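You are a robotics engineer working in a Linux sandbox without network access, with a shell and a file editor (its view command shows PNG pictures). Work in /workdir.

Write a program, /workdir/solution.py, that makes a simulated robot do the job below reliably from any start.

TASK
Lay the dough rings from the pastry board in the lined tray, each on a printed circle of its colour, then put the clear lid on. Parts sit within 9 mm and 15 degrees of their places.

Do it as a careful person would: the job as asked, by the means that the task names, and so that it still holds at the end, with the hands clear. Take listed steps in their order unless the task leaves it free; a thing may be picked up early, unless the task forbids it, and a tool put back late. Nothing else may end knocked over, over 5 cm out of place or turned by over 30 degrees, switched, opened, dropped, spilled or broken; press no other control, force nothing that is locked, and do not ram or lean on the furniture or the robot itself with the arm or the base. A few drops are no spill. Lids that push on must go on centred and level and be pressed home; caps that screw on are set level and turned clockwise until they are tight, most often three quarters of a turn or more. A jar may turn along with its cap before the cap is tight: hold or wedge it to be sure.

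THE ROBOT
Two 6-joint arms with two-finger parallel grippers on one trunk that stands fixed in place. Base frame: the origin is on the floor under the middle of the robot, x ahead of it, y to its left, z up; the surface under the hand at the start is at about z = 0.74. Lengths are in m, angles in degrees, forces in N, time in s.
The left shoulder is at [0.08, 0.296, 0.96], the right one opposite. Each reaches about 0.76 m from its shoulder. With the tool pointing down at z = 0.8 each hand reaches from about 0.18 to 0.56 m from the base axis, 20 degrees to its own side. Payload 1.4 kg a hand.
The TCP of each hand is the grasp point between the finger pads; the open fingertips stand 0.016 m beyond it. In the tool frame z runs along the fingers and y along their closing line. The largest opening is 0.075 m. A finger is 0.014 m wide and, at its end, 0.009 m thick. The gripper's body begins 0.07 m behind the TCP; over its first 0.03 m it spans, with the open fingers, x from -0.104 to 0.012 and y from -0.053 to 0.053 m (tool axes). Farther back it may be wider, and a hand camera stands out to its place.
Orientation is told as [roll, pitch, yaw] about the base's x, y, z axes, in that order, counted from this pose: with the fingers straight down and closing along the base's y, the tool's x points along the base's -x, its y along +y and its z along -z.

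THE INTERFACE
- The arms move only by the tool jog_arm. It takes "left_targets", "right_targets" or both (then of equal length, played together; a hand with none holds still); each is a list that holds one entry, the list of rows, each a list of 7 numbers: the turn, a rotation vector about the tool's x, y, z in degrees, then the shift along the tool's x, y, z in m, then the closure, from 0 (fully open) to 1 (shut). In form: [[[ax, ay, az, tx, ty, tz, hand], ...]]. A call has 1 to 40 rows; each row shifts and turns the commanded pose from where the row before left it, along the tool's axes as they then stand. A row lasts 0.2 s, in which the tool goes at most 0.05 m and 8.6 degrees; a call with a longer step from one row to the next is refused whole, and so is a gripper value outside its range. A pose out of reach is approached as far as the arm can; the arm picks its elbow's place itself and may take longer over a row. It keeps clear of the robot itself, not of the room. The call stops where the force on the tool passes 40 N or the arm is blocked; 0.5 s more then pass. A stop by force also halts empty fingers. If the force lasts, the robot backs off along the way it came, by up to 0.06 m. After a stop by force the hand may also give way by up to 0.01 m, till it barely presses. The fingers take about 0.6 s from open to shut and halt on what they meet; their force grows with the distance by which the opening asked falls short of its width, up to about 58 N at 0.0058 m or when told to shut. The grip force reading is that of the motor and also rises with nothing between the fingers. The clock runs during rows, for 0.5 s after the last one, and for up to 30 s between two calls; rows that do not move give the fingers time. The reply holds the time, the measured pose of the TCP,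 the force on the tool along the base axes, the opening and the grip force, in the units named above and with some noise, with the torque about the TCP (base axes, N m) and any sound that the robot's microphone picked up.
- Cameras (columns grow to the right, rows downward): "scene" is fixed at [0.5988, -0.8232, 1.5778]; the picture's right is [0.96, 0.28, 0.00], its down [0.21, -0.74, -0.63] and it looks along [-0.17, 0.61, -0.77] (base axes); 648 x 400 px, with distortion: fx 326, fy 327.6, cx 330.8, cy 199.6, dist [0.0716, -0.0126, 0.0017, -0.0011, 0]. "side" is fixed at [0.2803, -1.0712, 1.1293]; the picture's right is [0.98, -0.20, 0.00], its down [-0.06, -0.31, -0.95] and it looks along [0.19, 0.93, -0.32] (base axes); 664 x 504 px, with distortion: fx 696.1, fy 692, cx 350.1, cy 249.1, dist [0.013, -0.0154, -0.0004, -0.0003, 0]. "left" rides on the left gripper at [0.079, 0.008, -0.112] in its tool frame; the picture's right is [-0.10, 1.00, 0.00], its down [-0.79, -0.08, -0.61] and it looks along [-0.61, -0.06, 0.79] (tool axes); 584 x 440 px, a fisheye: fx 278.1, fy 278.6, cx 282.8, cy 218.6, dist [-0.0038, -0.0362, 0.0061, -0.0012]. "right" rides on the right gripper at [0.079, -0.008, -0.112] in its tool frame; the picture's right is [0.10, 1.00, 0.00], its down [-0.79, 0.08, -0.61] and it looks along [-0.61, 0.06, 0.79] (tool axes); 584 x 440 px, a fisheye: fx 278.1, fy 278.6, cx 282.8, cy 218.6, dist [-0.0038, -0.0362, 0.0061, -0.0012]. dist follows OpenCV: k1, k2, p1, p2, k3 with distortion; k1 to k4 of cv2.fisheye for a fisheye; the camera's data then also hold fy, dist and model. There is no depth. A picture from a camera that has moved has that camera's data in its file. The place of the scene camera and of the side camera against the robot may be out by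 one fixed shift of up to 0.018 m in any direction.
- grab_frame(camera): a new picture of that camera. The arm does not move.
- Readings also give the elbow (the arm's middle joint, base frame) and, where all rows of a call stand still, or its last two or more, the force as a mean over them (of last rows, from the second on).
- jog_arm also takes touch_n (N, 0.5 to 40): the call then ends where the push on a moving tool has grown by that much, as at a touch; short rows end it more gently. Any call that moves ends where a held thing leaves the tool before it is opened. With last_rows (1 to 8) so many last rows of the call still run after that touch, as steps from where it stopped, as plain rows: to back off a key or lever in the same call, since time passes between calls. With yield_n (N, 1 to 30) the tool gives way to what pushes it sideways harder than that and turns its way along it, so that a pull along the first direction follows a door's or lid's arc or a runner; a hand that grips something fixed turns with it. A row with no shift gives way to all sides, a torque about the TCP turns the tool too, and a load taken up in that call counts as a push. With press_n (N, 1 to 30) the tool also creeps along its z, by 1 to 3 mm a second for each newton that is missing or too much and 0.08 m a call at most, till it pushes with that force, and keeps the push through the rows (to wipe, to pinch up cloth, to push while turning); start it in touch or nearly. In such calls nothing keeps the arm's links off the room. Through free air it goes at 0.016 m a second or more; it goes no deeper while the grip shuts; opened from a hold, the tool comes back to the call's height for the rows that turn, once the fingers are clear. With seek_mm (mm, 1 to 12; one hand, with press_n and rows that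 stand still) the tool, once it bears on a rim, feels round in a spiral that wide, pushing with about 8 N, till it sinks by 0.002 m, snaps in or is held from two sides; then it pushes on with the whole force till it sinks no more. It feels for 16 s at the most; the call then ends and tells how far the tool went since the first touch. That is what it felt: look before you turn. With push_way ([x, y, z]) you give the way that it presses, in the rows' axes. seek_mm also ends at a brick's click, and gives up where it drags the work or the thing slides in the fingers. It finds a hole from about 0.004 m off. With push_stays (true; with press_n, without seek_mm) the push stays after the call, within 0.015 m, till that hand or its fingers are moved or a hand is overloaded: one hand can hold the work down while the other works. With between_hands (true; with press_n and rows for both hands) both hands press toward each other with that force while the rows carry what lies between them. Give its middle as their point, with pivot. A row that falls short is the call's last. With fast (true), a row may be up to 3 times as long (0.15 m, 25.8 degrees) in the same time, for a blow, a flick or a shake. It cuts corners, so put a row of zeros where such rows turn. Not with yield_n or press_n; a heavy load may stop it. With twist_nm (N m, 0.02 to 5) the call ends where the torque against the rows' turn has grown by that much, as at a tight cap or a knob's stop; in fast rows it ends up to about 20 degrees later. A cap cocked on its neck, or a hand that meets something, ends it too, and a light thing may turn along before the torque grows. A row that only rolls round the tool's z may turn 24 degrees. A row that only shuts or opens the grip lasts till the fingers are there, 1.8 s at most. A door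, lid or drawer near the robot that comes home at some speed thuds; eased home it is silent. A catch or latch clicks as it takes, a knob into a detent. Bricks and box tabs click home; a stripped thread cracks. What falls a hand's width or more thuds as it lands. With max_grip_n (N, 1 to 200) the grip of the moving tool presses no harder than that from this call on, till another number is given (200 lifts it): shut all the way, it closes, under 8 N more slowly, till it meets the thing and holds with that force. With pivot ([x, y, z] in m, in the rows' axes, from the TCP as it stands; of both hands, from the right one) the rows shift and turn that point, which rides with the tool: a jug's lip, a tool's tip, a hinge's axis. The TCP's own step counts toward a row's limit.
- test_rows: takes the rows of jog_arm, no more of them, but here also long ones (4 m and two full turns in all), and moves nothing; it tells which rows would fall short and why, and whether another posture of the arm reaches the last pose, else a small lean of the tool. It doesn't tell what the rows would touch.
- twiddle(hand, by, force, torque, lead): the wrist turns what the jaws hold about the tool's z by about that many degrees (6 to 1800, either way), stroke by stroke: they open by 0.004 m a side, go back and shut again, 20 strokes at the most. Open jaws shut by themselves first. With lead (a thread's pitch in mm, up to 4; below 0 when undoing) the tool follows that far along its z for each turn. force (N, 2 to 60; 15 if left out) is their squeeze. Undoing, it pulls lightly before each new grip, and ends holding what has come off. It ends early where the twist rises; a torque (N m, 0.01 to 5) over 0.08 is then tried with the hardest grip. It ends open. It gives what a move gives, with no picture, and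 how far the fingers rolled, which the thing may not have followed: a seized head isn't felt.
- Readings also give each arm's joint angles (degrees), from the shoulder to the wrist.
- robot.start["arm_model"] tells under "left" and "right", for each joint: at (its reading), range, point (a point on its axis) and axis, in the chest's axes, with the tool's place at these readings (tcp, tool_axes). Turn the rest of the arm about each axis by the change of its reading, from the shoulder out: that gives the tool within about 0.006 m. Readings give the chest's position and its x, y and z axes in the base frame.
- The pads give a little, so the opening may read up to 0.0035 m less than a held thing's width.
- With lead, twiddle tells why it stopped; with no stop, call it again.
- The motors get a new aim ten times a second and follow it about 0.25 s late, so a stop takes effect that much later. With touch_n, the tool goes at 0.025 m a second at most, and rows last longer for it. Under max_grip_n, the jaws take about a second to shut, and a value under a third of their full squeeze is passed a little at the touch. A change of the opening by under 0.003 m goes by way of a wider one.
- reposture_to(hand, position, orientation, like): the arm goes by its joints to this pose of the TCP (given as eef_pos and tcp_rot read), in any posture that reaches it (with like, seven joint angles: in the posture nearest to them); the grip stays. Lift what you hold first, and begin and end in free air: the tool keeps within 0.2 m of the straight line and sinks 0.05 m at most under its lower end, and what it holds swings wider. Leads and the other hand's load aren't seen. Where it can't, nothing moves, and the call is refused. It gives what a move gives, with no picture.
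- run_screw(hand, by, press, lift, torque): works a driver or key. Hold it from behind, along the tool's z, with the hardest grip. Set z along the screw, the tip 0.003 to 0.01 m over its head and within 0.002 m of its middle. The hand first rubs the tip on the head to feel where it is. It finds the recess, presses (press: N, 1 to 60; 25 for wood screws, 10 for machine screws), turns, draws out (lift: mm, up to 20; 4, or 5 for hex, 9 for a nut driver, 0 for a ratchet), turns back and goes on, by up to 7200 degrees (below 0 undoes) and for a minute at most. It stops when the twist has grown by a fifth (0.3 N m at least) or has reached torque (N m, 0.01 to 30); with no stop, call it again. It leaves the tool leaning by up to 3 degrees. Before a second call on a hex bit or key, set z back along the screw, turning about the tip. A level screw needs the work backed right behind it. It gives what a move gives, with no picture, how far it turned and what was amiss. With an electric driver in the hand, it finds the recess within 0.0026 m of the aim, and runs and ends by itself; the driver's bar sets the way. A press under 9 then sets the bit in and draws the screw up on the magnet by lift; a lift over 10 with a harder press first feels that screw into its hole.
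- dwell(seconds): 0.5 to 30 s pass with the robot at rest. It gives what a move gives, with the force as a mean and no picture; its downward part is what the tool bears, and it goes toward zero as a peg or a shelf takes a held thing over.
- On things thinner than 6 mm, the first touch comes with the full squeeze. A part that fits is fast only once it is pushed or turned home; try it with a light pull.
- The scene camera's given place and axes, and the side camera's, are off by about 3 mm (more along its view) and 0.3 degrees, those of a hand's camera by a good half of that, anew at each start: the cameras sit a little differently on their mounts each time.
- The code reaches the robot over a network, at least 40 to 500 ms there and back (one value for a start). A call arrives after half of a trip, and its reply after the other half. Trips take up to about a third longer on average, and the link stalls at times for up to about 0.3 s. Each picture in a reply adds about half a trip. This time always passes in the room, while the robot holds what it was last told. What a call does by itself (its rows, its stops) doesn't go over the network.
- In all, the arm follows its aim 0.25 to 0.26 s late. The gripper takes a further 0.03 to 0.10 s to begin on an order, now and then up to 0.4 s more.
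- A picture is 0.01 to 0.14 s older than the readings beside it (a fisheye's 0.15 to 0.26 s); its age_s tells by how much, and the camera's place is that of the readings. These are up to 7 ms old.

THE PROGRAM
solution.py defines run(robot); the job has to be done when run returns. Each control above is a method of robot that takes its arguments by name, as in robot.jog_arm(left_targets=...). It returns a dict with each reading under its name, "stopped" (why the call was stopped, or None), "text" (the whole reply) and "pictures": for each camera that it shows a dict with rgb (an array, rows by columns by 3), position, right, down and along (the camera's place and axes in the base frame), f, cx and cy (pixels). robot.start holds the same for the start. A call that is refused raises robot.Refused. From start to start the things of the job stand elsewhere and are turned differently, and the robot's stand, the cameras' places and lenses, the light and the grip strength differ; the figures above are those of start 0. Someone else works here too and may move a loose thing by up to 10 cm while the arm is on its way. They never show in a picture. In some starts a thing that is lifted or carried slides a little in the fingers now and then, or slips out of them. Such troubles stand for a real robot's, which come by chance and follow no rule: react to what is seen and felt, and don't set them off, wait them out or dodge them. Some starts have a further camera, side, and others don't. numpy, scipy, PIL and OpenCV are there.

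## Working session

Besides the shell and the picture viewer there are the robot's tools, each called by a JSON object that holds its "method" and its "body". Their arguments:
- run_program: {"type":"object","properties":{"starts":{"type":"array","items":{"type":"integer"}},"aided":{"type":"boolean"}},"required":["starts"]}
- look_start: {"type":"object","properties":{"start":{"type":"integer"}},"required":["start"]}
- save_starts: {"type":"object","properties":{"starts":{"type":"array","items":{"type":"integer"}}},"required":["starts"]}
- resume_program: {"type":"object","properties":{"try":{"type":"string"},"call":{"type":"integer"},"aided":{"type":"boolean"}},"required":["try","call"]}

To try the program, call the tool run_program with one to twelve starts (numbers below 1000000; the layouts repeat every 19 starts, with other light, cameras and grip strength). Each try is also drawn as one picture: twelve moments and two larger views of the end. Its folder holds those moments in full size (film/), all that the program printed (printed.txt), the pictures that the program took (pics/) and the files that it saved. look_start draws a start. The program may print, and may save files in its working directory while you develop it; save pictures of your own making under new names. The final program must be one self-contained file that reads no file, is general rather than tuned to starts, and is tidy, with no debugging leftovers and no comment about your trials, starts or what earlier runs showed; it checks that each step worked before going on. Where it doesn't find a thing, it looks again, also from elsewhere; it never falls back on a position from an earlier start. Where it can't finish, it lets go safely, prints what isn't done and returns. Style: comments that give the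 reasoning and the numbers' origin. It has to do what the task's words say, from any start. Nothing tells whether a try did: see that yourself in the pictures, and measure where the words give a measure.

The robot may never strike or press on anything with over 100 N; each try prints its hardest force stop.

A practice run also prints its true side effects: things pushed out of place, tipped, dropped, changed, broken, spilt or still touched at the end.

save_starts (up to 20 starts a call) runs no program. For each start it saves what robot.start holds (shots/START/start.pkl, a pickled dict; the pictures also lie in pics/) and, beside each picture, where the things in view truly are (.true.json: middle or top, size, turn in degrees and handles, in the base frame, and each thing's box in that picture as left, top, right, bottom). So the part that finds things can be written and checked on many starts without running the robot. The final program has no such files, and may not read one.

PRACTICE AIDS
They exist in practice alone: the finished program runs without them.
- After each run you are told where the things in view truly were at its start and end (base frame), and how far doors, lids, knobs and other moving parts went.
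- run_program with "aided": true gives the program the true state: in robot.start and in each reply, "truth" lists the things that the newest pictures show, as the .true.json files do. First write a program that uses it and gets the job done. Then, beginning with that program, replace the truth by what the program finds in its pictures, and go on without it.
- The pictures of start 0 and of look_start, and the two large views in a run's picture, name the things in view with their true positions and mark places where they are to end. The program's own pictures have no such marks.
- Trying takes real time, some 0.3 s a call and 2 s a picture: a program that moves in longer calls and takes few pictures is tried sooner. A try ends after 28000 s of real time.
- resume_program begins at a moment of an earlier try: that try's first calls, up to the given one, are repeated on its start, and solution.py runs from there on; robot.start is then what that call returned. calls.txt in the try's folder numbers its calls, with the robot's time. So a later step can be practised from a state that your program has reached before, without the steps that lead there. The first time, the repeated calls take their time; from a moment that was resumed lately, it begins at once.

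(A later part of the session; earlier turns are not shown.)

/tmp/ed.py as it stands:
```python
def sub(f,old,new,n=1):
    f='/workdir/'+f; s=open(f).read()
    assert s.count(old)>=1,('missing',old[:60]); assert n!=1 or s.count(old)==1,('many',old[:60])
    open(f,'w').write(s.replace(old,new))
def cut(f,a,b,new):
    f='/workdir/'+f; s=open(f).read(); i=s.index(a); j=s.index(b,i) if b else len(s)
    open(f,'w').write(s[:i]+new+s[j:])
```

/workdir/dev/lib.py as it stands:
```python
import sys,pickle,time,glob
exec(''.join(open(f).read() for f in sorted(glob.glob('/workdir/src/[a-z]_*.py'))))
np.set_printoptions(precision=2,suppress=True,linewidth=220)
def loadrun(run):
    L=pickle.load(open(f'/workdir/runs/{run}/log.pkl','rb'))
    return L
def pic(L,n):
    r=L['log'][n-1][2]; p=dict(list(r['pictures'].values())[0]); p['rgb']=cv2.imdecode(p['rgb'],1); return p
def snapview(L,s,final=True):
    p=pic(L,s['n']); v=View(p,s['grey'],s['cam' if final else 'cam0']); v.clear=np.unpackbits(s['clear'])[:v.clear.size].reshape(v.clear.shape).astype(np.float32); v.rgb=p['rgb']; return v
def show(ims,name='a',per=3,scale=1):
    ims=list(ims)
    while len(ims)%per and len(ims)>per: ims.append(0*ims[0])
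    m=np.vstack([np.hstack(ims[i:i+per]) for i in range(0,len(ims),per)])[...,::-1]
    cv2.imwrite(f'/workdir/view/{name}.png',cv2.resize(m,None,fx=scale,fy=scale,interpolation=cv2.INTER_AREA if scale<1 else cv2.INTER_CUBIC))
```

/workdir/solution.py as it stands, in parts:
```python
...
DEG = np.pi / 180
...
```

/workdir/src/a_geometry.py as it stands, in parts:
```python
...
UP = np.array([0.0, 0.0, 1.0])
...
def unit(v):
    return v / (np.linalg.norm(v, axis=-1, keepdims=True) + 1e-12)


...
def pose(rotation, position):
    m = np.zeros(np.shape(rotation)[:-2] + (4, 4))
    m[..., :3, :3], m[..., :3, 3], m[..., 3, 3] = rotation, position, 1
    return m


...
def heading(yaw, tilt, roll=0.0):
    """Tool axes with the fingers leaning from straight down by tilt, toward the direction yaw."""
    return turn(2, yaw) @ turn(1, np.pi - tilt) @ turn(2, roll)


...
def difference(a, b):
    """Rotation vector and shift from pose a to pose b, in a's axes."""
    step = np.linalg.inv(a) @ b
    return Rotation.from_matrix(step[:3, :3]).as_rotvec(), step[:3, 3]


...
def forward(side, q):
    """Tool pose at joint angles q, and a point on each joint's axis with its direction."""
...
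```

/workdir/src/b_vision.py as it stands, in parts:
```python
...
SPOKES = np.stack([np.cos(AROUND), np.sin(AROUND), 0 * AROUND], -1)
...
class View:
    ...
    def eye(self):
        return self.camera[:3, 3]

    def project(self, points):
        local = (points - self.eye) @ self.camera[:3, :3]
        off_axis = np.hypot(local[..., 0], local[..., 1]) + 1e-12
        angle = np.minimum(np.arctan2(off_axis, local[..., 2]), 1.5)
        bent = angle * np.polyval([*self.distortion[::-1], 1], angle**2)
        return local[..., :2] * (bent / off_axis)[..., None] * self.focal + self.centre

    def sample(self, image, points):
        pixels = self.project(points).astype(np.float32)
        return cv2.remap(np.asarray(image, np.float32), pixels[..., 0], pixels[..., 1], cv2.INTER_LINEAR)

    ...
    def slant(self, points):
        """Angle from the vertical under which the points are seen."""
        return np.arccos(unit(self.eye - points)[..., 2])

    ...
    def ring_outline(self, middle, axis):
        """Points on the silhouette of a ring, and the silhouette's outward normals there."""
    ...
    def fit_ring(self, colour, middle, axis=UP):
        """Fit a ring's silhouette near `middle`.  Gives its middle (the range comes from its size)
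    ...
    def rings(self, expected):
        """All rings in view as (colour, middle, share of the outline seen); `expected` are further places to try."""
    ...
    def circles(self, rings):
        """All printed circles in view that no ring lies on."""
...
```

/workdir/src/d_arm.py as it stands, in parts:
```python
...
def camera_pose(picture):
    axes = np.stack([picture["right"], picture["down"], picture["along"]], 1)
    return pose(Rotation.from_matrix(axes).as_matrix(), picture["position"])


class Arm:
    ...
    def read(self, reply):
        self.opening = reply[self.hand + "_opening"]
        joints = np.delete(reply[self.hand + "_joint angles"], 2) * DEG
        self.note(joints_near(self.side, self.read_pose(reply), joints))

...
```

View /workdir/runs/010_start50/film.png

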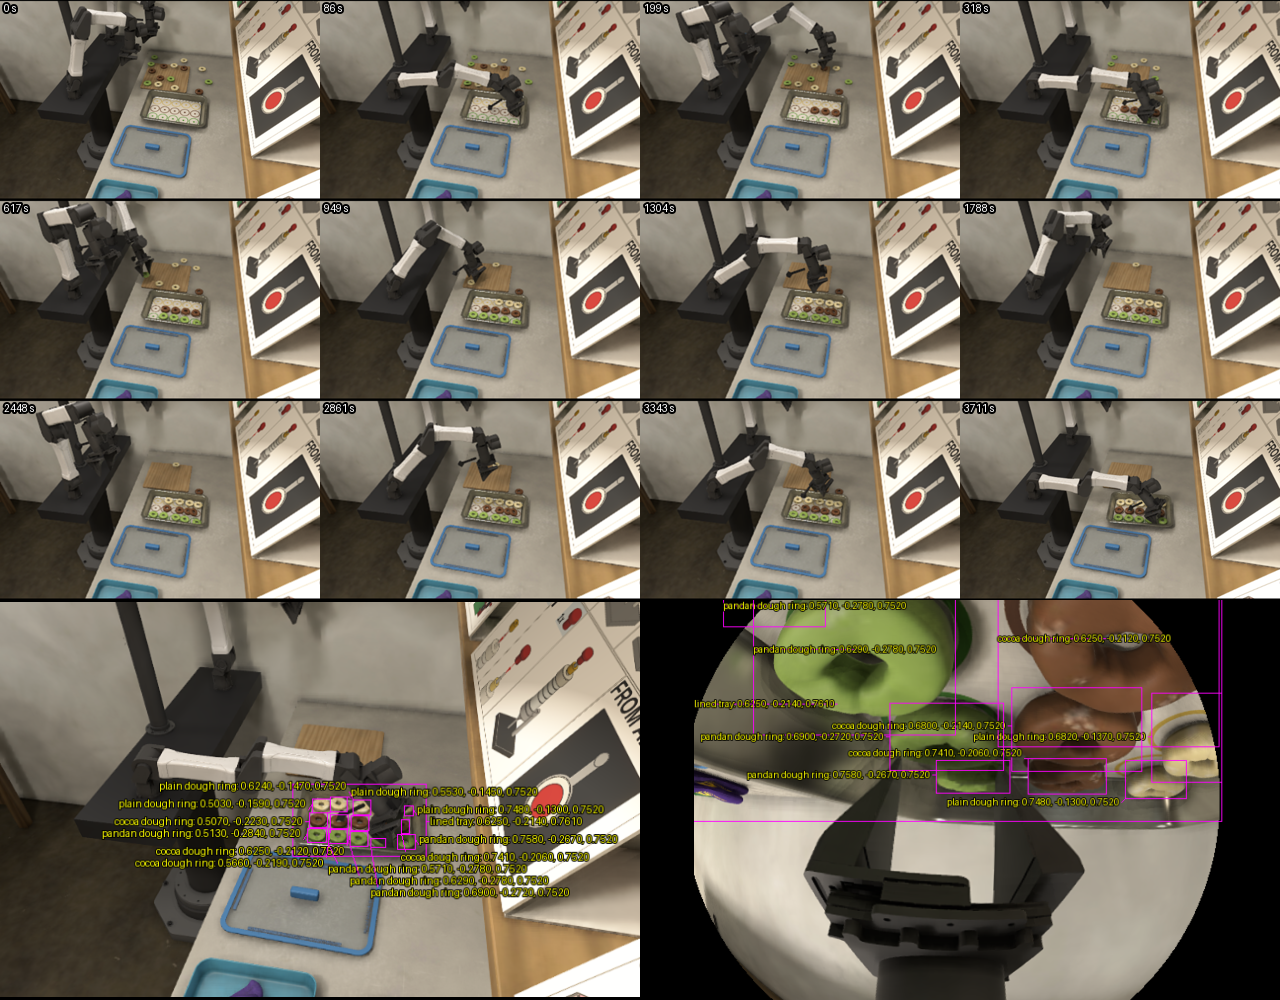

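```bash
cd /workdir && ls -l --time-style=full-iso runs/010_*/{solution.py,events.txt,film.png} | awk '{print $7,$9}'; for d in runs/010_*; do echo $d $(ls $d/pics/*.png | wc -l); done; ls -l --time-style=full-iso runs/010_start38/pics/*.png | awk '{print $7}' | sed -n '1p;2p;30p;60p;$p'; du -sh runs; df -h /workdir | tail -1
cd dev; cat > t.py <<'E'
from lib import *
for run in ('010_start38','010_start48','010_start45','010_start50'):
    L=loadrun(run)
    for h in ('right','left'):
        M=[m for m in L['moves'] if m['hand']==h and m['free'] and m['n']<900]
        big=[m for m in M if m['rows']>2]; sm=[m for m in M if m['rows']<=2]
        def st(ms):
            out=[];lag=[]
            for j in range(6):
                v=[(m['miss'][j]*np.sign(m['goal'][j]-m['q0'][j])/DEG,abs(m['cmd'][j]-m['q'][j])/DEG) for m in ms if abs(m['goal'][j]-m['q0'][j])>.15*DEG]
                v=np.array(v).reshape(-1,2); out.append('%5.2f±%.2f'%(v[:,0].mean(),v[:,0].std()) if len(v) else '    -     '); lag.append(np.median(v[:,1]) if len(v) else 0)
            return ' '.join(out)+' lag '+str(np.array(lag))+' n%d'%len(ms)
        print(run,h[0],'big  ',st(big)); print(run,h[0],'small',st(sm))
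L=loadrun('010_start50')
for i,(n,k,r) in enumerate(L['log']):
    if n=='jog_arm' and (r['stopped'] or any('out of' in x for x in r)):
        h='right' if 'right_targets' in k else 'left'; print(i+1,h,r[h+'_joint angles'],r[h+'_force'],r[h+'_eef_pos'],(r['stopped'] or '')[30:70],[str(r[x])[:100] for x in r if 'out of' in x])
E
python3 t.py
```

```text
11:18:17.885138006 runs/010_start38/events.txt
00:00:00.000000000 runs/010_start38/film.png
10:55:19.576885629 runs/010_start38/solution.py
11:20:01.628035942 runs/010_start45/events.txt
00:00:00.000000000 runs/010_start45/film.png
10:55:19.740833286 runs/010_start45/solution.py
11:22:36.455236067 runs/010_start48/events.txt
00:00:00.000000000 runs/010_start48/film.png
10:55:18.274215711 runs/010_start48/solution.py
12:29:21.875730771 runs/010_start50/events.txt
00:00:00.000000000 runs/010_start50/film.png
10:55:19.298482531 runs/010_start50/solution.py
runs/010_start38 156
runs/010_start45 185
runs/010_start48 174
runs/010_start50 647
00:00:00.000000000
00:00:00.000000000
00:00:00.000000000
00:00:00.000000000
00:00:00.000000000
1.1G	runs
/dev/vda        252G  2.7G   79G   4% /
010_start38 r big    0.01±0.17  0.02±0.28 -0.03±0.48 -0.00±0.33  0.02±0.20  0.07±0.20 lag [0.32 1.36 0.54 0.64 0.51 0.54] n161
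010_start38 r small  0.03±0.10 -0.39±0.10 -0.13±0.08 -0.36±0.53 -0.25±0.20 -0.03±0.17 lag [0.09 2.03 1.38 1.2  0.95 0.61] n26
010_start38 l big    0.01±0.13 -0.02±0.48  0.01±0.69 -0.19±0.60  0.02±0.13 -0.01±0.14 lag [0.34 1.19 0.83 0.86 0.54 0.54] n53
010_start38 l small  0.05±0.05 -0.53±0.16     -      -0.22±0.35 -0.21±0.02 -0.13±0.17 lag [0.05 1.93 0.   1.22 0.85 0.74] n8
010_start48 r big   -0.00±0.22  0.03±0.37  0.05±0.51  0.03±0.43  0.04±0.31  0.01±0.17 lag [0.31 1.05 0.66 0.75 0.69 0.62] n108
010_start48 r small  0.06±0.08 -0.54±0.75 -0.13±0.42 -0.44±0.64 -0.22±0.20  0.00±0.16 lag [0.1  1.64 0.95 1.6  0.94 0.62] n28
010_start48 l big    0.00±0.16  0.02±0.28 -0.07±0.50 -0.07±0.39  0.08±0.25  0.04±0.18 lag [0.21 1.27 0.67 0.86 0.49 0.64] n103
010_start48 l small -0.12±0.00 -0.23±0.19  0.01±0.00 -0.13±0.31 -0.45±0.40 -0.03±0.21 lag [0.35 2.03 0.65 1.21 0.98 0.83] n26
010_start45 r big    0.02±0.15  0.05±0.45  0.05±0.73 -0.06±0.52  0.02±0.22  0.08±0.21 lag [0.22 1.11 0.79 0.78 0.57 0.64] n154
010_start45 r small  0.07±0.12 -0.29±0.28  0.75±1.44  0.21±1.36 -0.24±0.26 -0.11±0.14 lag [0.06 1.29 2.07 1.09 0.67 0.86] n24
010_start45 l big   -0.01±0.37  0.00±0.65 -0.14±1.17 -0.07±0.66  0.01±0.24 -0.07±0.41 lag [0.29 1.31 0.97 0.71 0.61 0.6 ] n64
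010_start45 l small  0.00±0.33 -0.32±0.28     -      -0.12±0.31 -0.16±0.22 -0.16±0.41 lag [0.29 2.35 0.   1.05 0.91 0.96] n24
010_start50 r big    0.02±0.18  0.29±1.20 -0.64±2.65 -0.13±1.31  0.08±0.23  0.03±0.22 lag [0.2  1.4  0.95 0.74 0.63 0.66] n242
010_start50 r small  0.03±0.06 -0.17±0.30 -0.75±2.06 -0.38±0.98 -0.37±0.34 -0.04±0.21 lag [0.08 1.68 0.79 1.1  1.32 0.83] n81
010_start50 l big    0.04±0.38  0.05±0.57  0.33±1.12 -0.15±0.76  0.08±0.41  0.04±0.50 lag [0.33 0.98 1.02 0.75 0.61 1.15] n105
010_start50 l small -0.63±0.02 -0.01±0.11 -0.91±0.11 -0.12±0.53 -0.11±0.44  0.00±0.64 lag [0.98 1.5  1.82 0.93 1.08 1.37] n21
155 right [6.0, 81.2, 0.0, 25.2, 45.2, 109.9, 24.4] [9.2, 1.2, -0.9] [0.6709, -0.2753, 0.762]  the force on the tool passed its limit  []
380 right [12.4, 69.6, 0.0, 49.0, 23.8, 73.7, -25.4] [0.3, -0.7, -0.2] [0.665, -0.138, 0.7743]  ["row 1 (row 1: the arm can't take that pose from this posture; short by 0.0 m and 3.0 degrees)"]
585 right [6.0, 80.7, 0.0, 25.1, 41.0, 73.0, -17.8] [10.0, 0.8, -1.8] [0.6803, -0.1994, 0.773]  the force on the tool passed its limit  []
592 right [5.9, 83.5, 0.0, 25.1, 31.2, 73.3, -17.0] [0.2, 0.4, -0.5] [0.7073, -0.1977, 0.7598]  the force on the tool passed its limit  []
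599 right [8.9, 82.2, 0.0, 24.8, 34.5, 91.9, 2.7] [4.8, 1.1, -2.1] [0.7012, -0.2033, 0.7662]  the force on the tool passed its limit  []
606 right [9.0, 81.9, 0.0, 24.9, 37.2, 92.2, 2.5] [3.6, 1.5, 0.3] [0.6921, -0.2044, 0.764]  the force on the tool passed its limit  []
611 right [8.9, 78.5, 0.0, 23.6, 51.6, 91.8, 2.5] [-3.7, -0.9, 2.4] [0.651, -0.2106, 0.7846]  the force on the tool passed its limit  []
614 right [8.9, 78.1, 0.0, 24.6, 65.3, 91.7, 2.5] [-11.1, -2.0, 1.7] [0.5919, -0.2197, 0.7756]  the force on the tool passed its limit  []
628 right [9.1, 72.1, 0.0, 24.0, 18.8, 92.5, 2.5] [-9.4, -1.3, -0.7] [0.7725, -0.1919, 0.9347]  the arm was blocked (hand on something  []
630 right [9.0, 74.4, 0.0, 18.9, 23.7, 92.5, 2.5] [-6.0, -1.0, 0.8] [0.7684, -0.1928, 0.9292]  the arm was blocked; the commanded pose []
1724 right [14.3, 51.4, 0.0, 68.6, 26.1, 72.4, -28.6] [-5.5, -1.1, -0.9] [0.6043, -0.1297, 0.834] : the held thing left the tool; the comm []
1746 right [19.4, 62.8, 0.0, 53.0, 50.8, 79.7, -34.0] [5.2, 0.8, 0.6] [0.5507, -0.1211, 0.7845]  the held thing left the tool; the comma []
1835 left [20.0, 89.7, 0.0, 18.9, 22.0, 78.5, 85.8] [-5.3, 1.5, 2.5] [0.6979, -0.0125, 0.7884]  ['row 1 (row 1: the arm is stretched; short by 0.017 m and 1.0 degrees)']
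1904 right [6.0, 83.7, 0.0, 24.4, 28.3, 108.1, 18.4] [8.9, 1.5, -1.4] [0.7268, -0.2686, 0.7693]  the force on the tool passed its limit  []
```

```bash
cd /workdir && awk '($1>=424 && $1<=470)||($1>=575&&$1<=690)' runs/010_start50/events.txt | grep -v -e '  held' -e ' plan ' | cut -c1-210 | head -130
```

```text
426   827   see r (4, 4) 15 T [-0.5 -0.5 -0.5] ~0[1.5 3.  0.4]
428   830   see r (1, 1) 15 T [-0.2 -0.1 -0.2]
430   834   trim [1.7 3.6 6.3] -> [1.1 1.  2.1] 1
432   838   grip 0.051 9.2 at [379.3   8.9 760.7]
432   838 LAY [ 591. -164.  752.] cost 3.1 yaw/tilt 56 24 open 58
434   842   inhand (array([ 8.9, -0.4,  5. ]), np.float64(0.56)) -> [ 8.9 -0.4  5. ]
434   842   see r (6, 6) 14 T [ 0.2 -0.3  0.2]
436   845   inhand (array([ 8.5, -0.7,  4.7]), np.float64(0.52)) -> [ 8.5 -0.7  4.7]
436   845   see r (6, 6) 14 T [-0.7 -0.1 -0.5]
441   854   trim [-0.6 -0.8  7.7] -> [3.2 1.5 7.1] 4
443   856   grip 0.0573 0.1 at [ 600.7 -154.6  760.9]
445   859   see r (6, 6) 15 T [-6.7 -4.2 -7. ] ~0[4.3 2.  0.8]
445   859   laid off [11.   5.   0.8]
445   859 PICK right plain [ 599. -160.  753.] cost 10.5 yaw/tilt 51 30 open 58
449   865   see r (5, 5) 15 T [0.  1.3 0.7]
451   868   see r (6, 6) 15 T [-0.4  0.1  0. ]
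452   870   trim [1.5 1.1 1.2] -> [1.5 1.1 1.2] 0
454   874   grip 0.0495 11.9 at [ 601.1 -156.8  756.4]
454   874 LAY [ 591. -164.  752.] cost 2.9 yaw/tilt 56 30 open 58
456   876   inhand (array([5.5, 0.3, 9.4]), np.float64(0.46)) -> [5.1 0.4 9.9]
456   876   see r (7, 7) 14 T [-0.5 -0.3 -0.9]
458   879   inhand (array([10.3, -0.6,  3.5]), np.float64(0.52)) -> [10.3 -0.6  3.5]
458   879   see r (6, 6) 14 T [ 0.5 -0.4  0.2]
463   888   trim [ 6.5 -0.7  7.2] -> [ 2.1 -1.5  4. ] 4
465   891   grip 0.0579 0.0 at [ 601.8 -156.3  756.9]
467   893   see r (6, 6) 15 T [ 0.1 -0.8  0.1] ~0[7.1 5.9 1.8]
467   893   laid off [13.1  5.3  1.8]
467   893 PICK left plain [691. 228. 749.] cost 2.6 yaw/tilt -6 37 open 70
470   906   see l (1, 1) 15 T [-0.1  0.  -0.2]
578  1098   trim [3.9 2.  2.4] -> [1.5 1.4 5.6] 4
580  1102   grip 0.0499 11.5 at [ 716.5 -240.2  756.6]
580  1102 LAY [ 703. -235.  752.] cost 12.6 yaw/tilt 30 43 open 58
584  1107   inhand (array([8.9, 0.5, 5.4]), np.float64(0.67)) -> [10.   0.4  3.5]
584  1107   see r (4, 4) 14 T [-5.2 -0.4 -4. ] ~2[-1.5  2.7 -0. ]
585  1110 SETBACK the right arm stopped: stopped in row 5 (right hand): the force on the tool passed its limit at 40 N (the readings are from after the stop); the commanded pose is now the measured one
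587  1113 LAY [ 703. -235.  752.] cost 12.7 yaw/tilt 30 43 open 58
591  1118   inhand (array([9.3, 0.5, 4.1]), np.float64(0.75)) -> [9.6 0.4 3.6]
591  1118   see r (5, 5) 14 T [-5.3  0.  -3.7]
592  1121 SETBACK the right arm stopped: stopped in row 7 (right hand): the force on the tool passed its limit at 40 N (the readings are from after the stop); the commanded pose is now the measured one
594  1125 LAY [ 703. -235.  752.] cost 12.7 yaw/tilt 6 40 open 58
598  1131   inhand (array([4.6, 0.5, 1. ]), np.float64(0.6)) -> [4.6 0.5 1. ]
598  1131   see r (3, 3) 14 T [-3.5 -2.2 -4.1]
599  1134 SETBACK the right arm stopped: stopped in row 6 (right hand): the force on the tool passed its limit at 40 N (the readings are from after the stop); the commanded pose is now the measured one
601  1138 LAY [ 703. -235.  752.] cost 12.7 yaw/tilt 6 40 open 58
605  1143   inhand (array([4.3, 0.5, 3.5]), np.float64(0.52)) -> [5.1 0.3 2.4]
605  1143   see r (2, 4) 14 T [-3.1 -1.7 -4.5] ~1[-6.5 -2.3  0.2]
606  1145 SETBACK the right arm stopped: stopped in row 5 (right hand): the force on the tool passed its limit at 40 N (the readings are from after the stop); the commanded pose is now the measured one
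608  1149 LAY [ 703. -235.  752.] cost 12.7 yaw/tilt 6 40 open 58
611  1155 SETBACK the right arm stopped: stopped in row 8 (right hand): the force on the tool passed its limit at 40 N (the readings are from after the stop); the commanded pose is now the measured one
613  1158 LAY [ 703. -235.  752.] cost 12.7 yaw/tilt 6 40 open 58
614  1161 SETBACK the right arm stopped: stopped in row 4 (right hand): the force on the tool passed its limit at 40 N (the readings are from after the stop); the commanded pose is now the measured one
616  1164 LAY [ 703. -235.  752.] cost 12.7 yaw/tilt 6 40 open 58
622  1173   inhand (array([4.7, 0.7, 2.2]), np.float64(0.65)) -> [4.7 0.7 2.2]
622  1173   see r (0, 0) 13 T [0. 0. 0.] -1[ 587. -229.  751.]
626  1178   inhand (array([4.7, 0.5, 5.1]), np.float64(0.6)) -> [5.7 0.4 3.7]
626  1178   see r (0, 0) 13 T [0. 0. 0.]
628  1183 SETBACK the right arm stopped: stopped in row 7 (right hand): the arm was blocked (hand on something outside); the commanded pose is now the measured one
630  1186 SETBACK the right arm stopped: stopped in row 2 (right hand): the arm was blocked; the commanded pose is now the measured one
630  1186 LAY [ 703. -235.  752.] cost 11.7 yaw/tilt 0 43 open 58
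634  1192   inhand (array([2.7, 1.3, 3.5]), np.float64(0.33)) -> [-12.3   6.8  16. ]
634  1192   see r (1, 3) 13 T [0.5 0.2 1.2] ~2[-12.4   3.1  -1. ] ~1[14.6  0.9  0. ]
638  1196   inhand None -> [-12.3   6.8  16. ]
638  1196   see r (2, 4) 13 T [-1.3 -0.  -2.7] ~1[-5.4 -1.1  6.6] ~2[-10.7   5.4   8.4]
643  1205   trim [5.8 0.8 5.2] -> [2.1 1.4 3.9] 4
645  1207   grip 0.0575 0.0 at [ 696.3 -240.6  755.3]
649  1212   see r (3, 3) 14 T [-1.6 -0.5 -3.7] ~0[3.3 3.5 0.3] ~2[ 9.5 -3.1 -2.7]
649  1212   laid off [8.  2.4 0. ]
651  1215   see r (6, 11) 15 - [ 1.8 -0.8  2.5] +1[ 613. -228.  752.] ~1[11.7  2.4  0.7] ~2[15.3  1.5  0.7] ~2[3.2 0.2 0. ] ~1[14.9  0.8 -5.1] ~2[ 1.4 -2.2 17.9] ~1[-11.2  -4.5  -2.7]
653  1218   see r (8, 9) 15 - [-0.4  0.1 -0.5]
655  1221   see r (10, 10) 15 - [ 1.  -1.5  0.3] ~2[ 17.9  -3.6 -18.3]
657  1225   see r (10, 12) 15 - [-0.9 -0.8 -0.2] ~2[ 2.3  3.2 -3.9] ~0[ 8.7  5.2 -0.1]
659  1228   see r (9, 10) 15 - [-0.4  1.3  0.3]
661  1232   see r (10, 12) 15 - [ 0.7 -0.5  0.4] ~0[-11.7 -19.4  24.4]
661  1232 SURVEY
663  1237   see r (5, 5) 15 - [-0.6 -1.  -0. ]
665  1241   see r (6, 7) 15 - [-0.2 -0.7 -0.4]
667  1244   see r (12, 13) 15 - [0.2 0.8 0.2]
669  1248   see r (5, 7) 15 - [-0.7 -0.  -0.6]
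671  1252   see r (2, 5) 15 - [-0.2 -0.5 -0.2] ~0[-32.9   2.8  17.7]
674  1262   see l (5, 6) 15 - [ 0.1 -0.1 -0.7]
676  1266   see l (1, 1) 15 - [ 0.7 -1.3  0.2]
678  1270   see l (7, 7) 15 - [-0.8  0.1 -0.1]
680  1274   see l (10, 11) 15 - [ 0.8 -1.  -2.3]
682  1277   see l (11, 12) 15 - [-0.9  0.3 -1.4] ~0[-3.6 -0.4  2.8]
684  1281   see l (7, 9) 15 - [-0.3 -0.6  0.1]
684  1281   board (array([0.5, 0.1]), 1.5395565151018855, array([0.2, 0.2])) tray [ 585.5 -228.1  -54.3   59.1   64.6]
684  1281 SETBACK the tray was not found
689  1293   see r (9, 10) 15 - [ 0.3 -0.6  0.2]
```

```bash
cd /workdir/dev; cat > t.py <<'E'
from lib import *
L=loadrun('010_start50')
ims=[]
S=[s for s in L['snap'] if s['n'] in (435,437,445,467) ]+[s for s in L['snap'] if s['n']>630][:2]
for s in S:
    v=snapview(L,s); im=v.rgb.copy()
    R=v.rings([]); C=v.circles(R)
    for c,m,sh in R: cv2.polylines(im,[v.project(v.ring_outline(m,UP)[0]).round().astype(np.int32)],True,(255,0,0),1)
    for c,m,sh in C: cv2.polylines(im,[v.project(m+.026*SPOKES).round().astype(np.int32)],True,(0,0,255),1)
    for p in v.project(s['cells']): cv2.drawMarker(im,tuple(p.round().astype(int).tolist()),(0,255,255),0,8)
    cv2.putText(im,str(s['n']),(5,20),0,.7,(255,255,255),2); ims.append(im)
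show(ims)
E
python3 t.py
```

```text
(no output)
```

View /workdir/view/a.png

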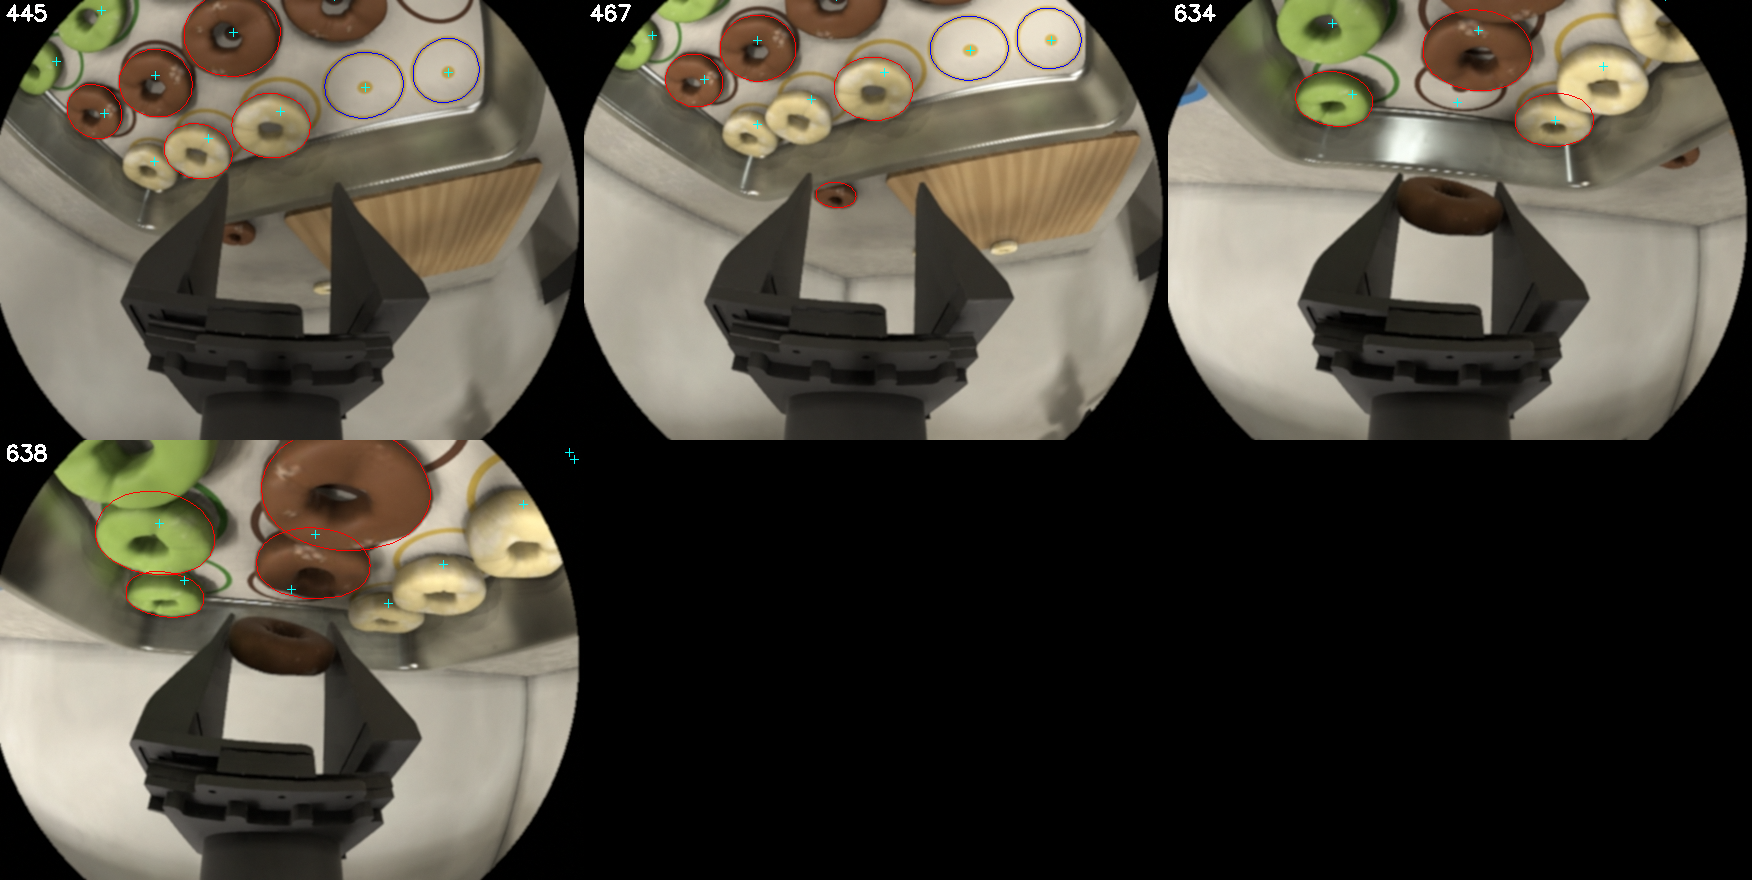

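```bash
cd /workdir/dev; cat > t.py <<'E'
from lib import *
rows=[]
for run in ('010_start38','010_start48','010_start45','010_start50','009_start0'):
    L=loadrun(run); prof=[[],[]]; rr={(c,t):[] for c in range(3) for t in (0,1)}
    for s in L['snap'][:110:2]:
        C=s['cells']; mid=C.mean(0); ax=unit(C[4]-C[0]); ay=unit(C[10]-C[0])
        if mid[0]<.1: continue
        v=snapview(L,s)
        for c,p in s['rings']:
            if v.slant(p)<55*DEG and (f:=v.fit_ring(c,p)) and f[1]>.55: rr[c,int(abs((p-mid)@ay)<.1)].append(np.linalg.norm(f[0]-v.eye)/np.linalg.norm(p-v.eye))
        st=np.arange(-.014,.0141,.001)
        for k,(n,t,h,l) in enumerate(((ax,ay,.145,.07),(ay,ax,.0945,.12))):
            for sg in (1,-1):
                P=mid+sg*n*h+np.linspace(-l,l,9)[:,None]*t
                pr=P[:,None]+sg*n*st[:,None]
                ok=(v.sample(v.clear*(np.max(v.dough,0)<.3),pr).min(1)>.5)&(v.slant(P)<50*DEG)&(((v.eye-P)@(sg*n))/(v.eye[2]-.744)<.3)
                g=v.sample(v.log[...,1],pr)[ok]; prof[k]+=list(g-g[:,:3].mean(1,keepdims=True))
    print(run,{k:'%.3f±%.3f(%d)'%(np.median(x),np.std(x),len(x)) for k,x in rr.items() if x})
    for k in (0,1):
        for q in (15,50,85): print('  ',k,q,(np.percentile(prof[k],q,axis=0)*100).round().astype(int)[6:])
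E
python3 t.py
```

```text
010_start38 {(0, 0): '0.959±0.015(12)', (0, 1): '0.983±0.023(3)', (1, 0): '0.969±0.007(10)', (1, 1): '0.994±0.021(41)', (2, 0): '0.988±0.007(7)', (2, 1): '0.979±0.025(8)'}
   0 15 [ -4  -5  -6  -6  -6  -7  -7  -6  -6  -8 -43 -93 -97 -94 -86 -78 -74 -64 -53 -46 -42 -38 -55]
   0 50 [ -2  -3  -4  -4  -5  -5  -5  -3  -2  -6 -31 -55 -68 -69 -68 -64 -67 -56 -43 -38 -33 -35 -33]
   0 85 [  0   3   8  10  10  10  10  10  10  10 -14 -41 -20   7   3 -25 -48 -37  -6   8  -1 -18 -17]
   1 15 [  -4   -4   -6   -6   -7   -8   -9  -11  -13  -23  -58 -100 -112 -111 -109 -109 -110 -106  -99  -93  -89  -87  -85]
   1 50 [ -3  -3  -3  -3  -4  -5  -5  -7  -9 -15 -50 -84 -86 -86 -86 -82 -79 -81 -80 -79 -77 -74 -71]
   1 85 [ -2  -2  -2  -2  -2  -2  -2  -3  -4  -7 -12   2   7   6   2  -6 -37 -57 -52 -51 -47 -44 -41]Traceback (most recent call last):
  File "/workdir/dev/t.py", line 8, in <module>
    v=snapview(L,s)
  File "/workdir/dev/lib.py", line 10, in snapview
    p=pic(L,s['n']); v=View(p,s['grey'],s['cam' if final else 'cam0']); v.clear=np.unpackbits(s['clear'])[:v.clear.size].reshape(v.clear.shape).astype(np.float32); v.rgb=p['rgb']; return v
  File "/workdir/dev/lib.py", line 8, in pic
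    r=L['log'][n-1][2]; p=dict(list(r['pictures'].values())[0]); p['rgb']=cv2.imdecode(p['rgb'],1); return p
                               ~~~~~~~~~~~~~~~~~~~~~~~~~~~~^^^
IndexError: list index out of range
```

```bash
cd /workdir/dev; python3 - <<'E'
exec(open('/tmp/ed.py').read())
sub('dev/lib.py',"    r=L['log'][n-1][2];","    while L['log'][n-1][0]!='grab_frame': n-=1\n    r=L['log'][n-1][2];")
E
python3 t.py | tail -n +8; cat > t2.py <<'E'
from lib import *
L=loadrun('010_start48')
for s in L['snap']:
    if L['log'][s['n']-1][0]!='grab_frame':
        for n in range(s['n']-10,s['n']):
            c,k,r=L['log'][n]; h=s['hand']; print(n+1,c,r.get(h+'_joint angles'),r.get(h+'_eef_pos'),r.get('time_s'))
        break
import collections
for run in ('010_start38','010_start48','010_start45'):
    print(collections.Counter(c for c,k,r in loadrun(run)['log']))
E
python3 t2.py
```

```text
010_start48 {(0, 0): '0.969±0.020(23)', (0, 1): '0.972±0.015(7)', (1, 0): '0.997±0.028(16)', (1, 1): '0.993±0.018(51)', (2, 0): '1.002±0.016(27)', (2, 1): '0.955±0.029(14)'}
   0 15 [-55 -43 -25 -14 -24 -26 -28 -24 -22 -24 -43 -71 -93 -94 -92 -89 -82 -73 -71 -67 -61 -59 -59]
   0 50 [ -2  -3  -6  -4  -3  -2  -3  -3  -3  -6 -12 -11 -12 -14 -33 -44 -57 -60 -55 -48 -46 -46 -45]
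   0 85 [ -1  -1  -1   0   2   5   6   5   4   5   8  13  14   8  -7 -18 -24 -26 -21 -17 -25 -34 -36]
   1 15 [  -5   -6   -6   -7   -8   -9  -10  -12  -14  -26  -57  -91 -105 -105 -102  -99  -95  -89  -96  -96  -93  -91  -89]
   1 50 [ -1  -2  -2  -2  -3  -4  -5  -6  -7 -18 -45 -62 -58 -63 -72 -72 -64 -59 -68 -69 -66 -64 -64]
   1 85 [  2   2   2   2   1   1   0  -1  -2 -10 -26 -28 -16 -23 -36 -38 -42 -53 -46 -40 -36 -36 -38]
010_start45 {(0, 0): '0.956±0.018(17)', (0, 1): '0.967±0.000(1)', (1, 0): '0.982±0.046(16)', (1, 1): '0.980±0.025(32)', (2, 0): '0.989±0.024(23)', (2, 1): '0.992±0.034(5)'}
   0 15 [  0   0   1   1   1   2   3   3   2   0 -55 -79 -75 -71 -66 -60 -60 -63 -60 -52 -44 -41 -42]
   0 50 [ 14  18  20  21  21  21  21  22  18   9  -8 -26 -25  -1 -13 -32 -44 -53 -48 -27 -22 -21 -40]
   0 85 [ 22  23  23  23  24  24  24  24  21  11  -8 -10   3  16  19   1 -31 -39 -31 -23 -15 -14 -12]
   1 15 [  -7  -10  -13  -16  -19  -23  -27  -31  -35  -55 -113 -128 -125 -127 -125 -121 -108  -92  -84  -82  -79  -76  -77]
   1 50 [ -3  -3  -3  -3  -4  -5  -6  -7 -10 -21 -57 -81 -94 -89 -84 -78 -75 -73 -74 -68 -65 -64 -64]
   1 85 [  1   1   1   1   1   1   1   0   0  -4 -12   1  10   9   7  10 -17 -42 -52 -50 -44 -41 -39]
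010_start50 {(0, 0): '0.948±0.018(25)', (1, 0): '0.977±0.029(14)', (1, 1): '0.997±0.018(8)', (2, 0): '0.997±0.018(23)', (2, 1): '0.978±0.004(2)'}
   0 15 [ -47  -33  -15  -10  -19  -25  -31  -37  -38  -39  -47  -73  -94 -102  -97  -91  -83  -75  -65  -56  -51  -49  -51]
   0 50 [ -3  -3  -3  -4  -4  -4  -6  -6  -9 -17 -37 -54 -82 -82 -79 -78 -74 -65 -56 -50 -46 -41 -39]
   0 85 [ -1  -2  -3  -2   3   6   6   6   3  -3 -15 -15 -16 -16 -15 -18 -21 -23 -24 -25 -26 -28 -30]
   1 15 [  -5   -7   -9  -10  -11  -12  -13  -14  -18  -30  -42  -62  -94 -117 -118 -114 -112 -109 -101  -94  -89  -84  -79]
   1 50 [ -2  -3  -3  -3  -4  -5  -6  -8 -10 -15 -29 -56 -79 -78 -78 -79 -86 -90 -87 -81 -74 -68 -61]
   1 85 [ -1  -2  -1  -2  -2  -2  -3  -3  -4  -5 -11 -42 -68 -71 -67 -62 -54 -47 -46 -41 -37 -34 -32]
009_start0 {(0, 0): '0.961±0.020(17)', (1, 0): '0.982±0.027(18)', (1, 1): '0.996±0.037(6)', (2, 0): '0.996±0.021(10)'}
   0 15 [-54 -41 -27 -15 -21 -38 -43 -35 -21 -20 -38 -63 -92 -99 -96 -93 -90 -85 -77 -67 -61 -62 -64]
   0 50 [ -2  -3  -4  -5  -5  -5  -6  -7  -8 -12 -22 -37 -35 -32 -34 -41 -49 -42 -42 -42 -42 -44 -46]
   0 85 [  0  -1  -1  -2   0   3   4   3   0  -6  -5   6  16  20   7 -16 -29 -21 -10  -8 -26 -29 -30]
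   1 15 [  -5  -10  -19  -25  -24  -15  -10   -9  -12  -22  -53  -84 -101 -102  -97  -92  -86  -85  -82  -81  -78  -73  -71]
   1 50 [ -2  -3  -3  -4  -5  -6  -5  -6  -8 -14 -28 -38 -42 -40 -41 -39 -38 -38 -36 -35 -34 -34 -33]
   1 85 [ -1  -2  -2  -2  -2  -2  -3  -3  -4  -6  -5 -13 -15 -29 -30 -29 -30 -31 -30 -28 -27 -26 -25]
168 grab_frame None None None
169 jog_arm [51.7, 64.0, 0.0, 49.7, 63.2, 77.5, -72.1] [0.3771, -0.0934, 0.786] 346.5
170 grab_frame None None None
171 dwell [51.7, 64.1, 0.0, 49.7, 63.2, 77.5, -72.1] [0.377, -0.0935, 0.7858] 348.4
172 grab_frame None None None
173 dwell [51.7, 64.1, 0.0, 49.7, 63.2, 77.5, -72.1] [0.377, -0.0935, 0.7857] 350.2
174 grab_frame None None None
175 dwell [51.7, 64.1, 0.0, 49.7, 63.2, 77.5, -72.1] [0.3769, -0.0935, 0.7855] 352.1
176 grab_frame None None None
177 dwell [51.7, 64.1, 0.0, 49.7, 63.2, 77.5, -72.1] [0.3769, -0.0935, 0.7852] 354.0
Counter({'jog_arm': 354, 'grab_frame': 152, 'reposture_to': 2, 'dwell': 1})
Counter({'jog_arm': 375, 'grab_frame': 170, 'dwell': 29, 'reposture_to': 4})
Counter({'jog_arm': 374, 'grab_frame': 181, 'dwell': 41, 'reposture_to': 3})
```

```bash
cd /workdir/dev; cat > t2.py <<'E'
from lib import *
for run in ('010_start38','010_start48','010_start45','010_start50'):
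    L=loadrun(run); s0=L['start']; print(run,s0['chest position'],s0['chest axes'])
    def rp(r,h): return pose(Rotation.from_euler("xyz",r[h+"_tcp_rot"],degrees=True).as_matrix()@heading(0,0),r[h+'_eef_pos'])
    for h,side in (('right',1),('left',-1)):
        mount=np.linalg.inv(rp(s0,h))@camera_pose(s0['pictures'][h]); D=[];E=[]; last=None
        for i,(c,k,r) in enumerate(L['log']):
            if c=='grab_frame':
                if k['camera']==h and last is not None:
                    a,b=difference(last,camera_pose(r['pictures'][h])@np.linalg.inv(mount)); E.append(np.r_[a/DEG,b*1000,i+1])
            else:
                last=rp(r,h); q=np.delete(r[h+'_joint angles'],2)*DEG; a,b=difference(forward(side,q)[0],last); D.append(np.r_[a/DEG,b*1000])
        D=np.array(D);E=np.array(E); print(' ',h,'fk',D.mean(0),D.std(0),'pic',E[:,:6].mean(0),E[:,:6].std(0))
        if run=='010_start48' and h=='right': print(E[(E[:,6]>160)&(E[:,6]<180)])
E
python3 t2.py
```

```text
010_start38 [-0.0002, 0.0001, 0.96] [[1.0, 0.0004, 0.0], [-0.0004, 1.0, 0.0], [0.0, 0.0, 1.0]]
  right fk [ 0.   -0.   -0.   -0.03 -0.03 -0.08] [0.05 0.06 0.05 0.3  0.26 0.22] pic [ 0.11 -0.04 -0.01 -0.07  0.34 -0.16] [0.05 0.05 0.04 0.27 0.28 0.19]
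  left fk [ 0.01 -0.    0.   -0.04  0.   -0.07] [0.04 0.05 0.04 0.23 0.21 0.23] pic [-0.02  0.05 -0.01 -0.47 -0.27  0.14] [0.05 0.05 0.04 0.38 0.34 0.22]
010_start48 [0.0, -0.0001, 0.9599] [[1.0, 0.0004, 0.0], [-0.0004, 1.0, 0.0], [0.0, 0.0, 1.0]]
  right fk [-0.    0.   -0.   -0.   -0.01 -0.1 ] [0.04 0.05 0.05 0.27 0.23 0.21] pic [ 0.04  0.08  0.05  1.34 -0.43  0.17] [0.06 0.31 0.07 2.11 0.34 0.88]
[]
  left fk [-0.   -0.   -0.   -0.01  0.   -0.09] [0.05 0.06 0.05 0.24 0.24 0.22] pic [-0.06  0.04  0.03  0.7   0.43  0.33] [0.05 0.08 0.06 0.79 0.34 0.37]
010_start45 [0.0, -0.0, 0.9601] [[1.0, 0.0004, 0.0], [-0.0004, 1.0, 0.0], [0.0, 0.0, 1.0]]
  right fk [-0.   -0.    0.   -0.01 -0.02 -0.11] [0.05 0.05 0.05 0.29 0.29 0.21] pic [-0.11 -0.03 -0.02 -0.3   0.84 -0.74] [0.06 0.07 0.04 0.59 0.62 0.46]
  left fk [ 0.01 -0.    0.   -0.05 -0.01 -0.1 ] [0.04 0.05 0.04 0.23 0.26 0.21] pic [ 0.02 -0.03 -0.05 -0.86  0.5   0.28] [0.06 0.05 0.04 0.5  0.63 0.3 ]
010_start50 [-0.0, 0.0, 0.9602] [[1.0, 0.0, 0.0], [0.0, 1.0, 0.0], [0.0, 0.0, 1.0]]
  right fk [ 0.   -0.   -0.   -0.05 -0.01 -0.09] [0.05 0.06 0.05 0.29 0.27 0.23] pic [ 0.01  0.02  0.   -0.17  0.05 -0.06] [0.08 0.19 0.08 1.3  0.42 0.65]
  left fk [ 0.    0.   -0.01 -0.01 -0.02 -0.11] [0.04 0.06 0.05 0.22 0.23 0.22] pic [ 0.03  0.02  0.07 -0.39 -0.11  0.27] [0.05 0.06 0.06 0.41 0.27 0.2 ]
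```

```bash
cd /workdir/dev; cat > t2.py <<'E'
from lib import *
def rp(r,h): return pose(Rotation.from_euler("xyz",r[h+"_tcp_rot"],degrees=True).as_matrix()@heading(0,0),r[h+'_eef_pos'])
for run in ('010_start48','010_start45'):
    L=loadrun(run); s0=L['start']; print(run); cnt=0
    for h,side in (('right',1),('left',-1)):
        mount=np.linalg.inv(rp(s0,h))@camera_pose(s0['pictures'][h]); print(h,mount[:3,3]*1000,Rotation.from_matrix(mount[:3,:3]).as_rotvec()/DEG)
        last=None
        for i,(c,k,r) in enumerate(L['log']):
            if c=='grab_frame':
                if k['camera']==h and last is not None:
                    a,b=difference(last,camera_pose(r['pictures'][h])@np.linalg.inv(mount))
                    if np.linalg.norm(b)>.0021 and lc=='jog_arm': print(' ',i+1,h,q/DEG,a/DEG,b*1000, len(lk[h+'_targets'][0]))
            else:
                last=rp(r,h); lc=c; lk=k; q=np.delete(r[h+'_joint angles'],2)*DEG
E
python3 t2.py
```

```text
010_start48
right [  78.05   -8.04 -111.53] [-30.7  -27.71  80.99]
  213 right [25.8 72.1 26.7 41.  94.7  6.1] [0.06 0.55 0.02] [ 5.4  -0.47  3.04] 15
  219 right [26.8 71.8 36.4 30.5 94.7  6.6] [-0.03  0.09  0.03] [ 2.99 -0.18  1.41] 6
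  255 right [53.7 72.4 24.9 41.4 87.7 -4. ] [-0.03  1.7   0.1 ] [11.65  0.13  3.58] 18
  309 right [ 59.   22.6 113.3  19.   61.4 -55.2] [ 0.13  0.13 -0.  ] [ 2.15 -0.38 -0.4 ] 37
  348 right [ 10.9   1.8 141.9   2.5  71.8 -31.3] [-0.11  0.22  0.16] [ 2.17 -0.12  0.16] 8
  412 right [ 33.7  36.3  88.3  40.   84.1 -34.3] [0.1  0.18 0.01] [ 2.13 -0.59  0.18] 9
left [  77.91    8.13 -113.27] [-28.52 -31.39  91.71]
  82 left [55.5 63.7 39.8 58.3 94.8 16.2] [-0.02 -0.22  0.04] [-1.22  0.41 -1.82] 8
  370 left [ 61.2  55.4  67.6  56.6  89.1 -67.9] [-0.03  0.15  0.05] [2.32 0.17 0.56] 7
  386 left [ 61.   51.4  63.6  64.9  89.  -69.7] [ 0.02  0.12 -0.04] [2.25 0.2  0.29] 8
010_start45
right [  79.94   -8.01 -111.35] [-30.51 -27.68  81.04]
  391 right [ 25.1  74.7  35.9  17.   96.6 -88.4] [-0.14 -0.14  0.05] [-1.25  1.74 -1.54] 33
  400 right [ 24.5  79.3  36.8  11.   96.9 -88.8] [-0.07 -0.11 -0.02] [-1.    1.48 -1.48] 7
  412 right [ 25.1  75.4  29.7  28.4  96.1 -87.9] [-0.18 -0.12 -0.  ] [-1.07  1.7  -1.38] 7
  423 right [ 25.2  78.4  37.1  13.5  96.9 -88.1] [-0.13 -0.13  0.05] [-1.25  1.58 -1.36] 9
  435 right [ 29.   64.4  50.3  22.3  96.2 -87.5] [-0.05 -0.13  0.04] [-1.39  0.6  -1.88] 8
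  444 right [ 24.4  74.4  34.4  19.3  97.3 -88.6] [ 0.07 -0.12  0.06] [-1.38  0.57 -1.79] 6
  453 right [ 25.   78.7  36.9  14.2  96.5 -88.2] [-0.12 -0.15  0.07] [-1.58  1.67 -1.28] 8
  465 right [ 29.4  65.2  50.9  18.2  97.  -87.7] [-0.18 -0.13 -0.04] [-0.94  1.91 -1.21] 7
left [  79.16    6.64 -113.27] [-28.39 -31.27  91.72]
  502 left [ 26.   73.4  48.3  -0.6  94.2 -89.1] [ 0.1  -0.02  0.03] [-1.24  1.84  0.65] 28
  511 left [ 25.8  79.6  46.6  -5.   94.7 -89.2] [ 0.03 -0.01 -0.06] [-1.29  1.92  0.29] 7
```

```bash
cd /workdir/dev; cat > t2.py <<'E'
from lib import *
def rp(r,h): return pose(Rotation.from_euler("xyz",r[h+"_tcp_rot"],degrees=True).as_matrix()@heading(0,0),r[h+'_eef_pos'])
for run in ('010_start38','010_start48','010_start45','010_start50'):
    L=loadrun(run); s0=L['start']; print(run); cnt=0
    for h,side in (('right',1),('left',-1)):
        X=[];Y=[]; last=None; M=[]
        for i,(c,k,r) in enumerate(L['log']):
            if c=='grab_frame':
                if k['camera']==h and last is not None and q[2]>33*DEG:
                    C=camera_pose(r['pictures'][h]); X.append(np.c_[last[:3,:3],np.eye(3)]); Y.append(C[:3,3]-last[:3,3]); M.append(Rotation.from_matrix(last[:3,:3].T@C[:3,:3]).as_rotvec()/DEG)
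            else:
                last=rp(r,h); q=np.delete(r[h+'_joint angles'],2)*DEG
        X=np.vstack(X);Y=np.concatenate(Y)*1000
        for n in (3,6):
            b=np.linalg.lstsq(X[:,:n],Y,rcond=None)[0]; print(' ',h,b,(Y-X[:,:n]@b).reshape(-1,3).std(0))
        m=np.linalg.inv(rp(s0,h))@camera_pose(s0['pictures'][h]); print('     start',m[:3,3]*1000,np.mean(M,0)-Rotation.from_matrix(m[:3,:3]).as_rotvec()/DEG,np.std(M,0))
E
python3 t2.py
```

```text
010_start38
  right [  79.52   -7.37 -111.95] [0.25 0.27 0.2 ]
  right [  78.98   -7.74 -112.32   -0.58    0.19   -0.57] [0.16 0.16 0.18]
     start [  79.51   -7.91 -111.83] [ 0.06 -0.11 -0.05] [0.05 0.05 0.04]
  left [  78.97    7.09 -112.97] [0.4  0.35 0.18]
  left [  79.14    7.78 -112.15   -0.68   -0.53    0.84] [0.18 0.25 0.18]
     start [  79.52    7.41 -113.05] [0.02 0.05 0.  ] [0.04 0.06 0.04]
010_start48
  right [  78.99   -8.3  -111.54] [0.38 0.39 0.31]
  right [  78.92   -7.81 -112.48    0.66   -0.31   -0.93] [0.22 0.24 0.3 ]
     start [  78.05   -8.04 -111.53] [ 0.06 -0.03  0.04] [0.06 0.06 0.07]
  left [  78.52    8.49 -113.01] [0.32 0.53 0.34]
  left [  78.95    7.75 -112.32    0.98    0.4     0.8 ] [0.2  0.2  0.33]
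     start [  77.91    8.13 -113.27] [-0.    0.07  0.05] [0.08 0.07 0.06]
010_start45
  right [  79.71   -7.41 -112.02] [0.44 0.43 0.25]
  right [  78.93   -7.76 -112.32   -0.78   -0.37   -0.8 ] [0.17 0.18 0.23]
     start [  79.94   -8.01 -111.35] [-0.11  0.06  0.01] [0.07 0.07 0.04]
  left [  78.36    7.15 -112.92] [0.43 0.34 0.46]
  left [  78.93    7.7  -112.32   -0.3    -0.98    0.84] [0.18 0.17 0.22]
     start [  79.16    6.64 -113.27] [-0.02 -0.03 -0.06] [0.06 0.06 0.04]
010_start50
  right [  80.34   -7.61 -111.43] [0.35 0.28 0.36]
  right [  79.74   -7.76 -111.77   -0.51   -0.09   -0.56] [0.31 0.2  0.35]
     start [  80.55   -7.68 -111.37] [0.02 0.02 0.  ] [0.08 0.09 0.06]
  left [  78.96    7.06 -112.93] [0.33 0.29 0.23]
  left [  78.98    7.76 -112.36   -0.42   -0.66    0.6 ] [0.2  0.22 0.18]
     start [  79.39    7.02 -113.18] [ 0.05 -0.03  0.06] [0.06 0.06 0.06]
```

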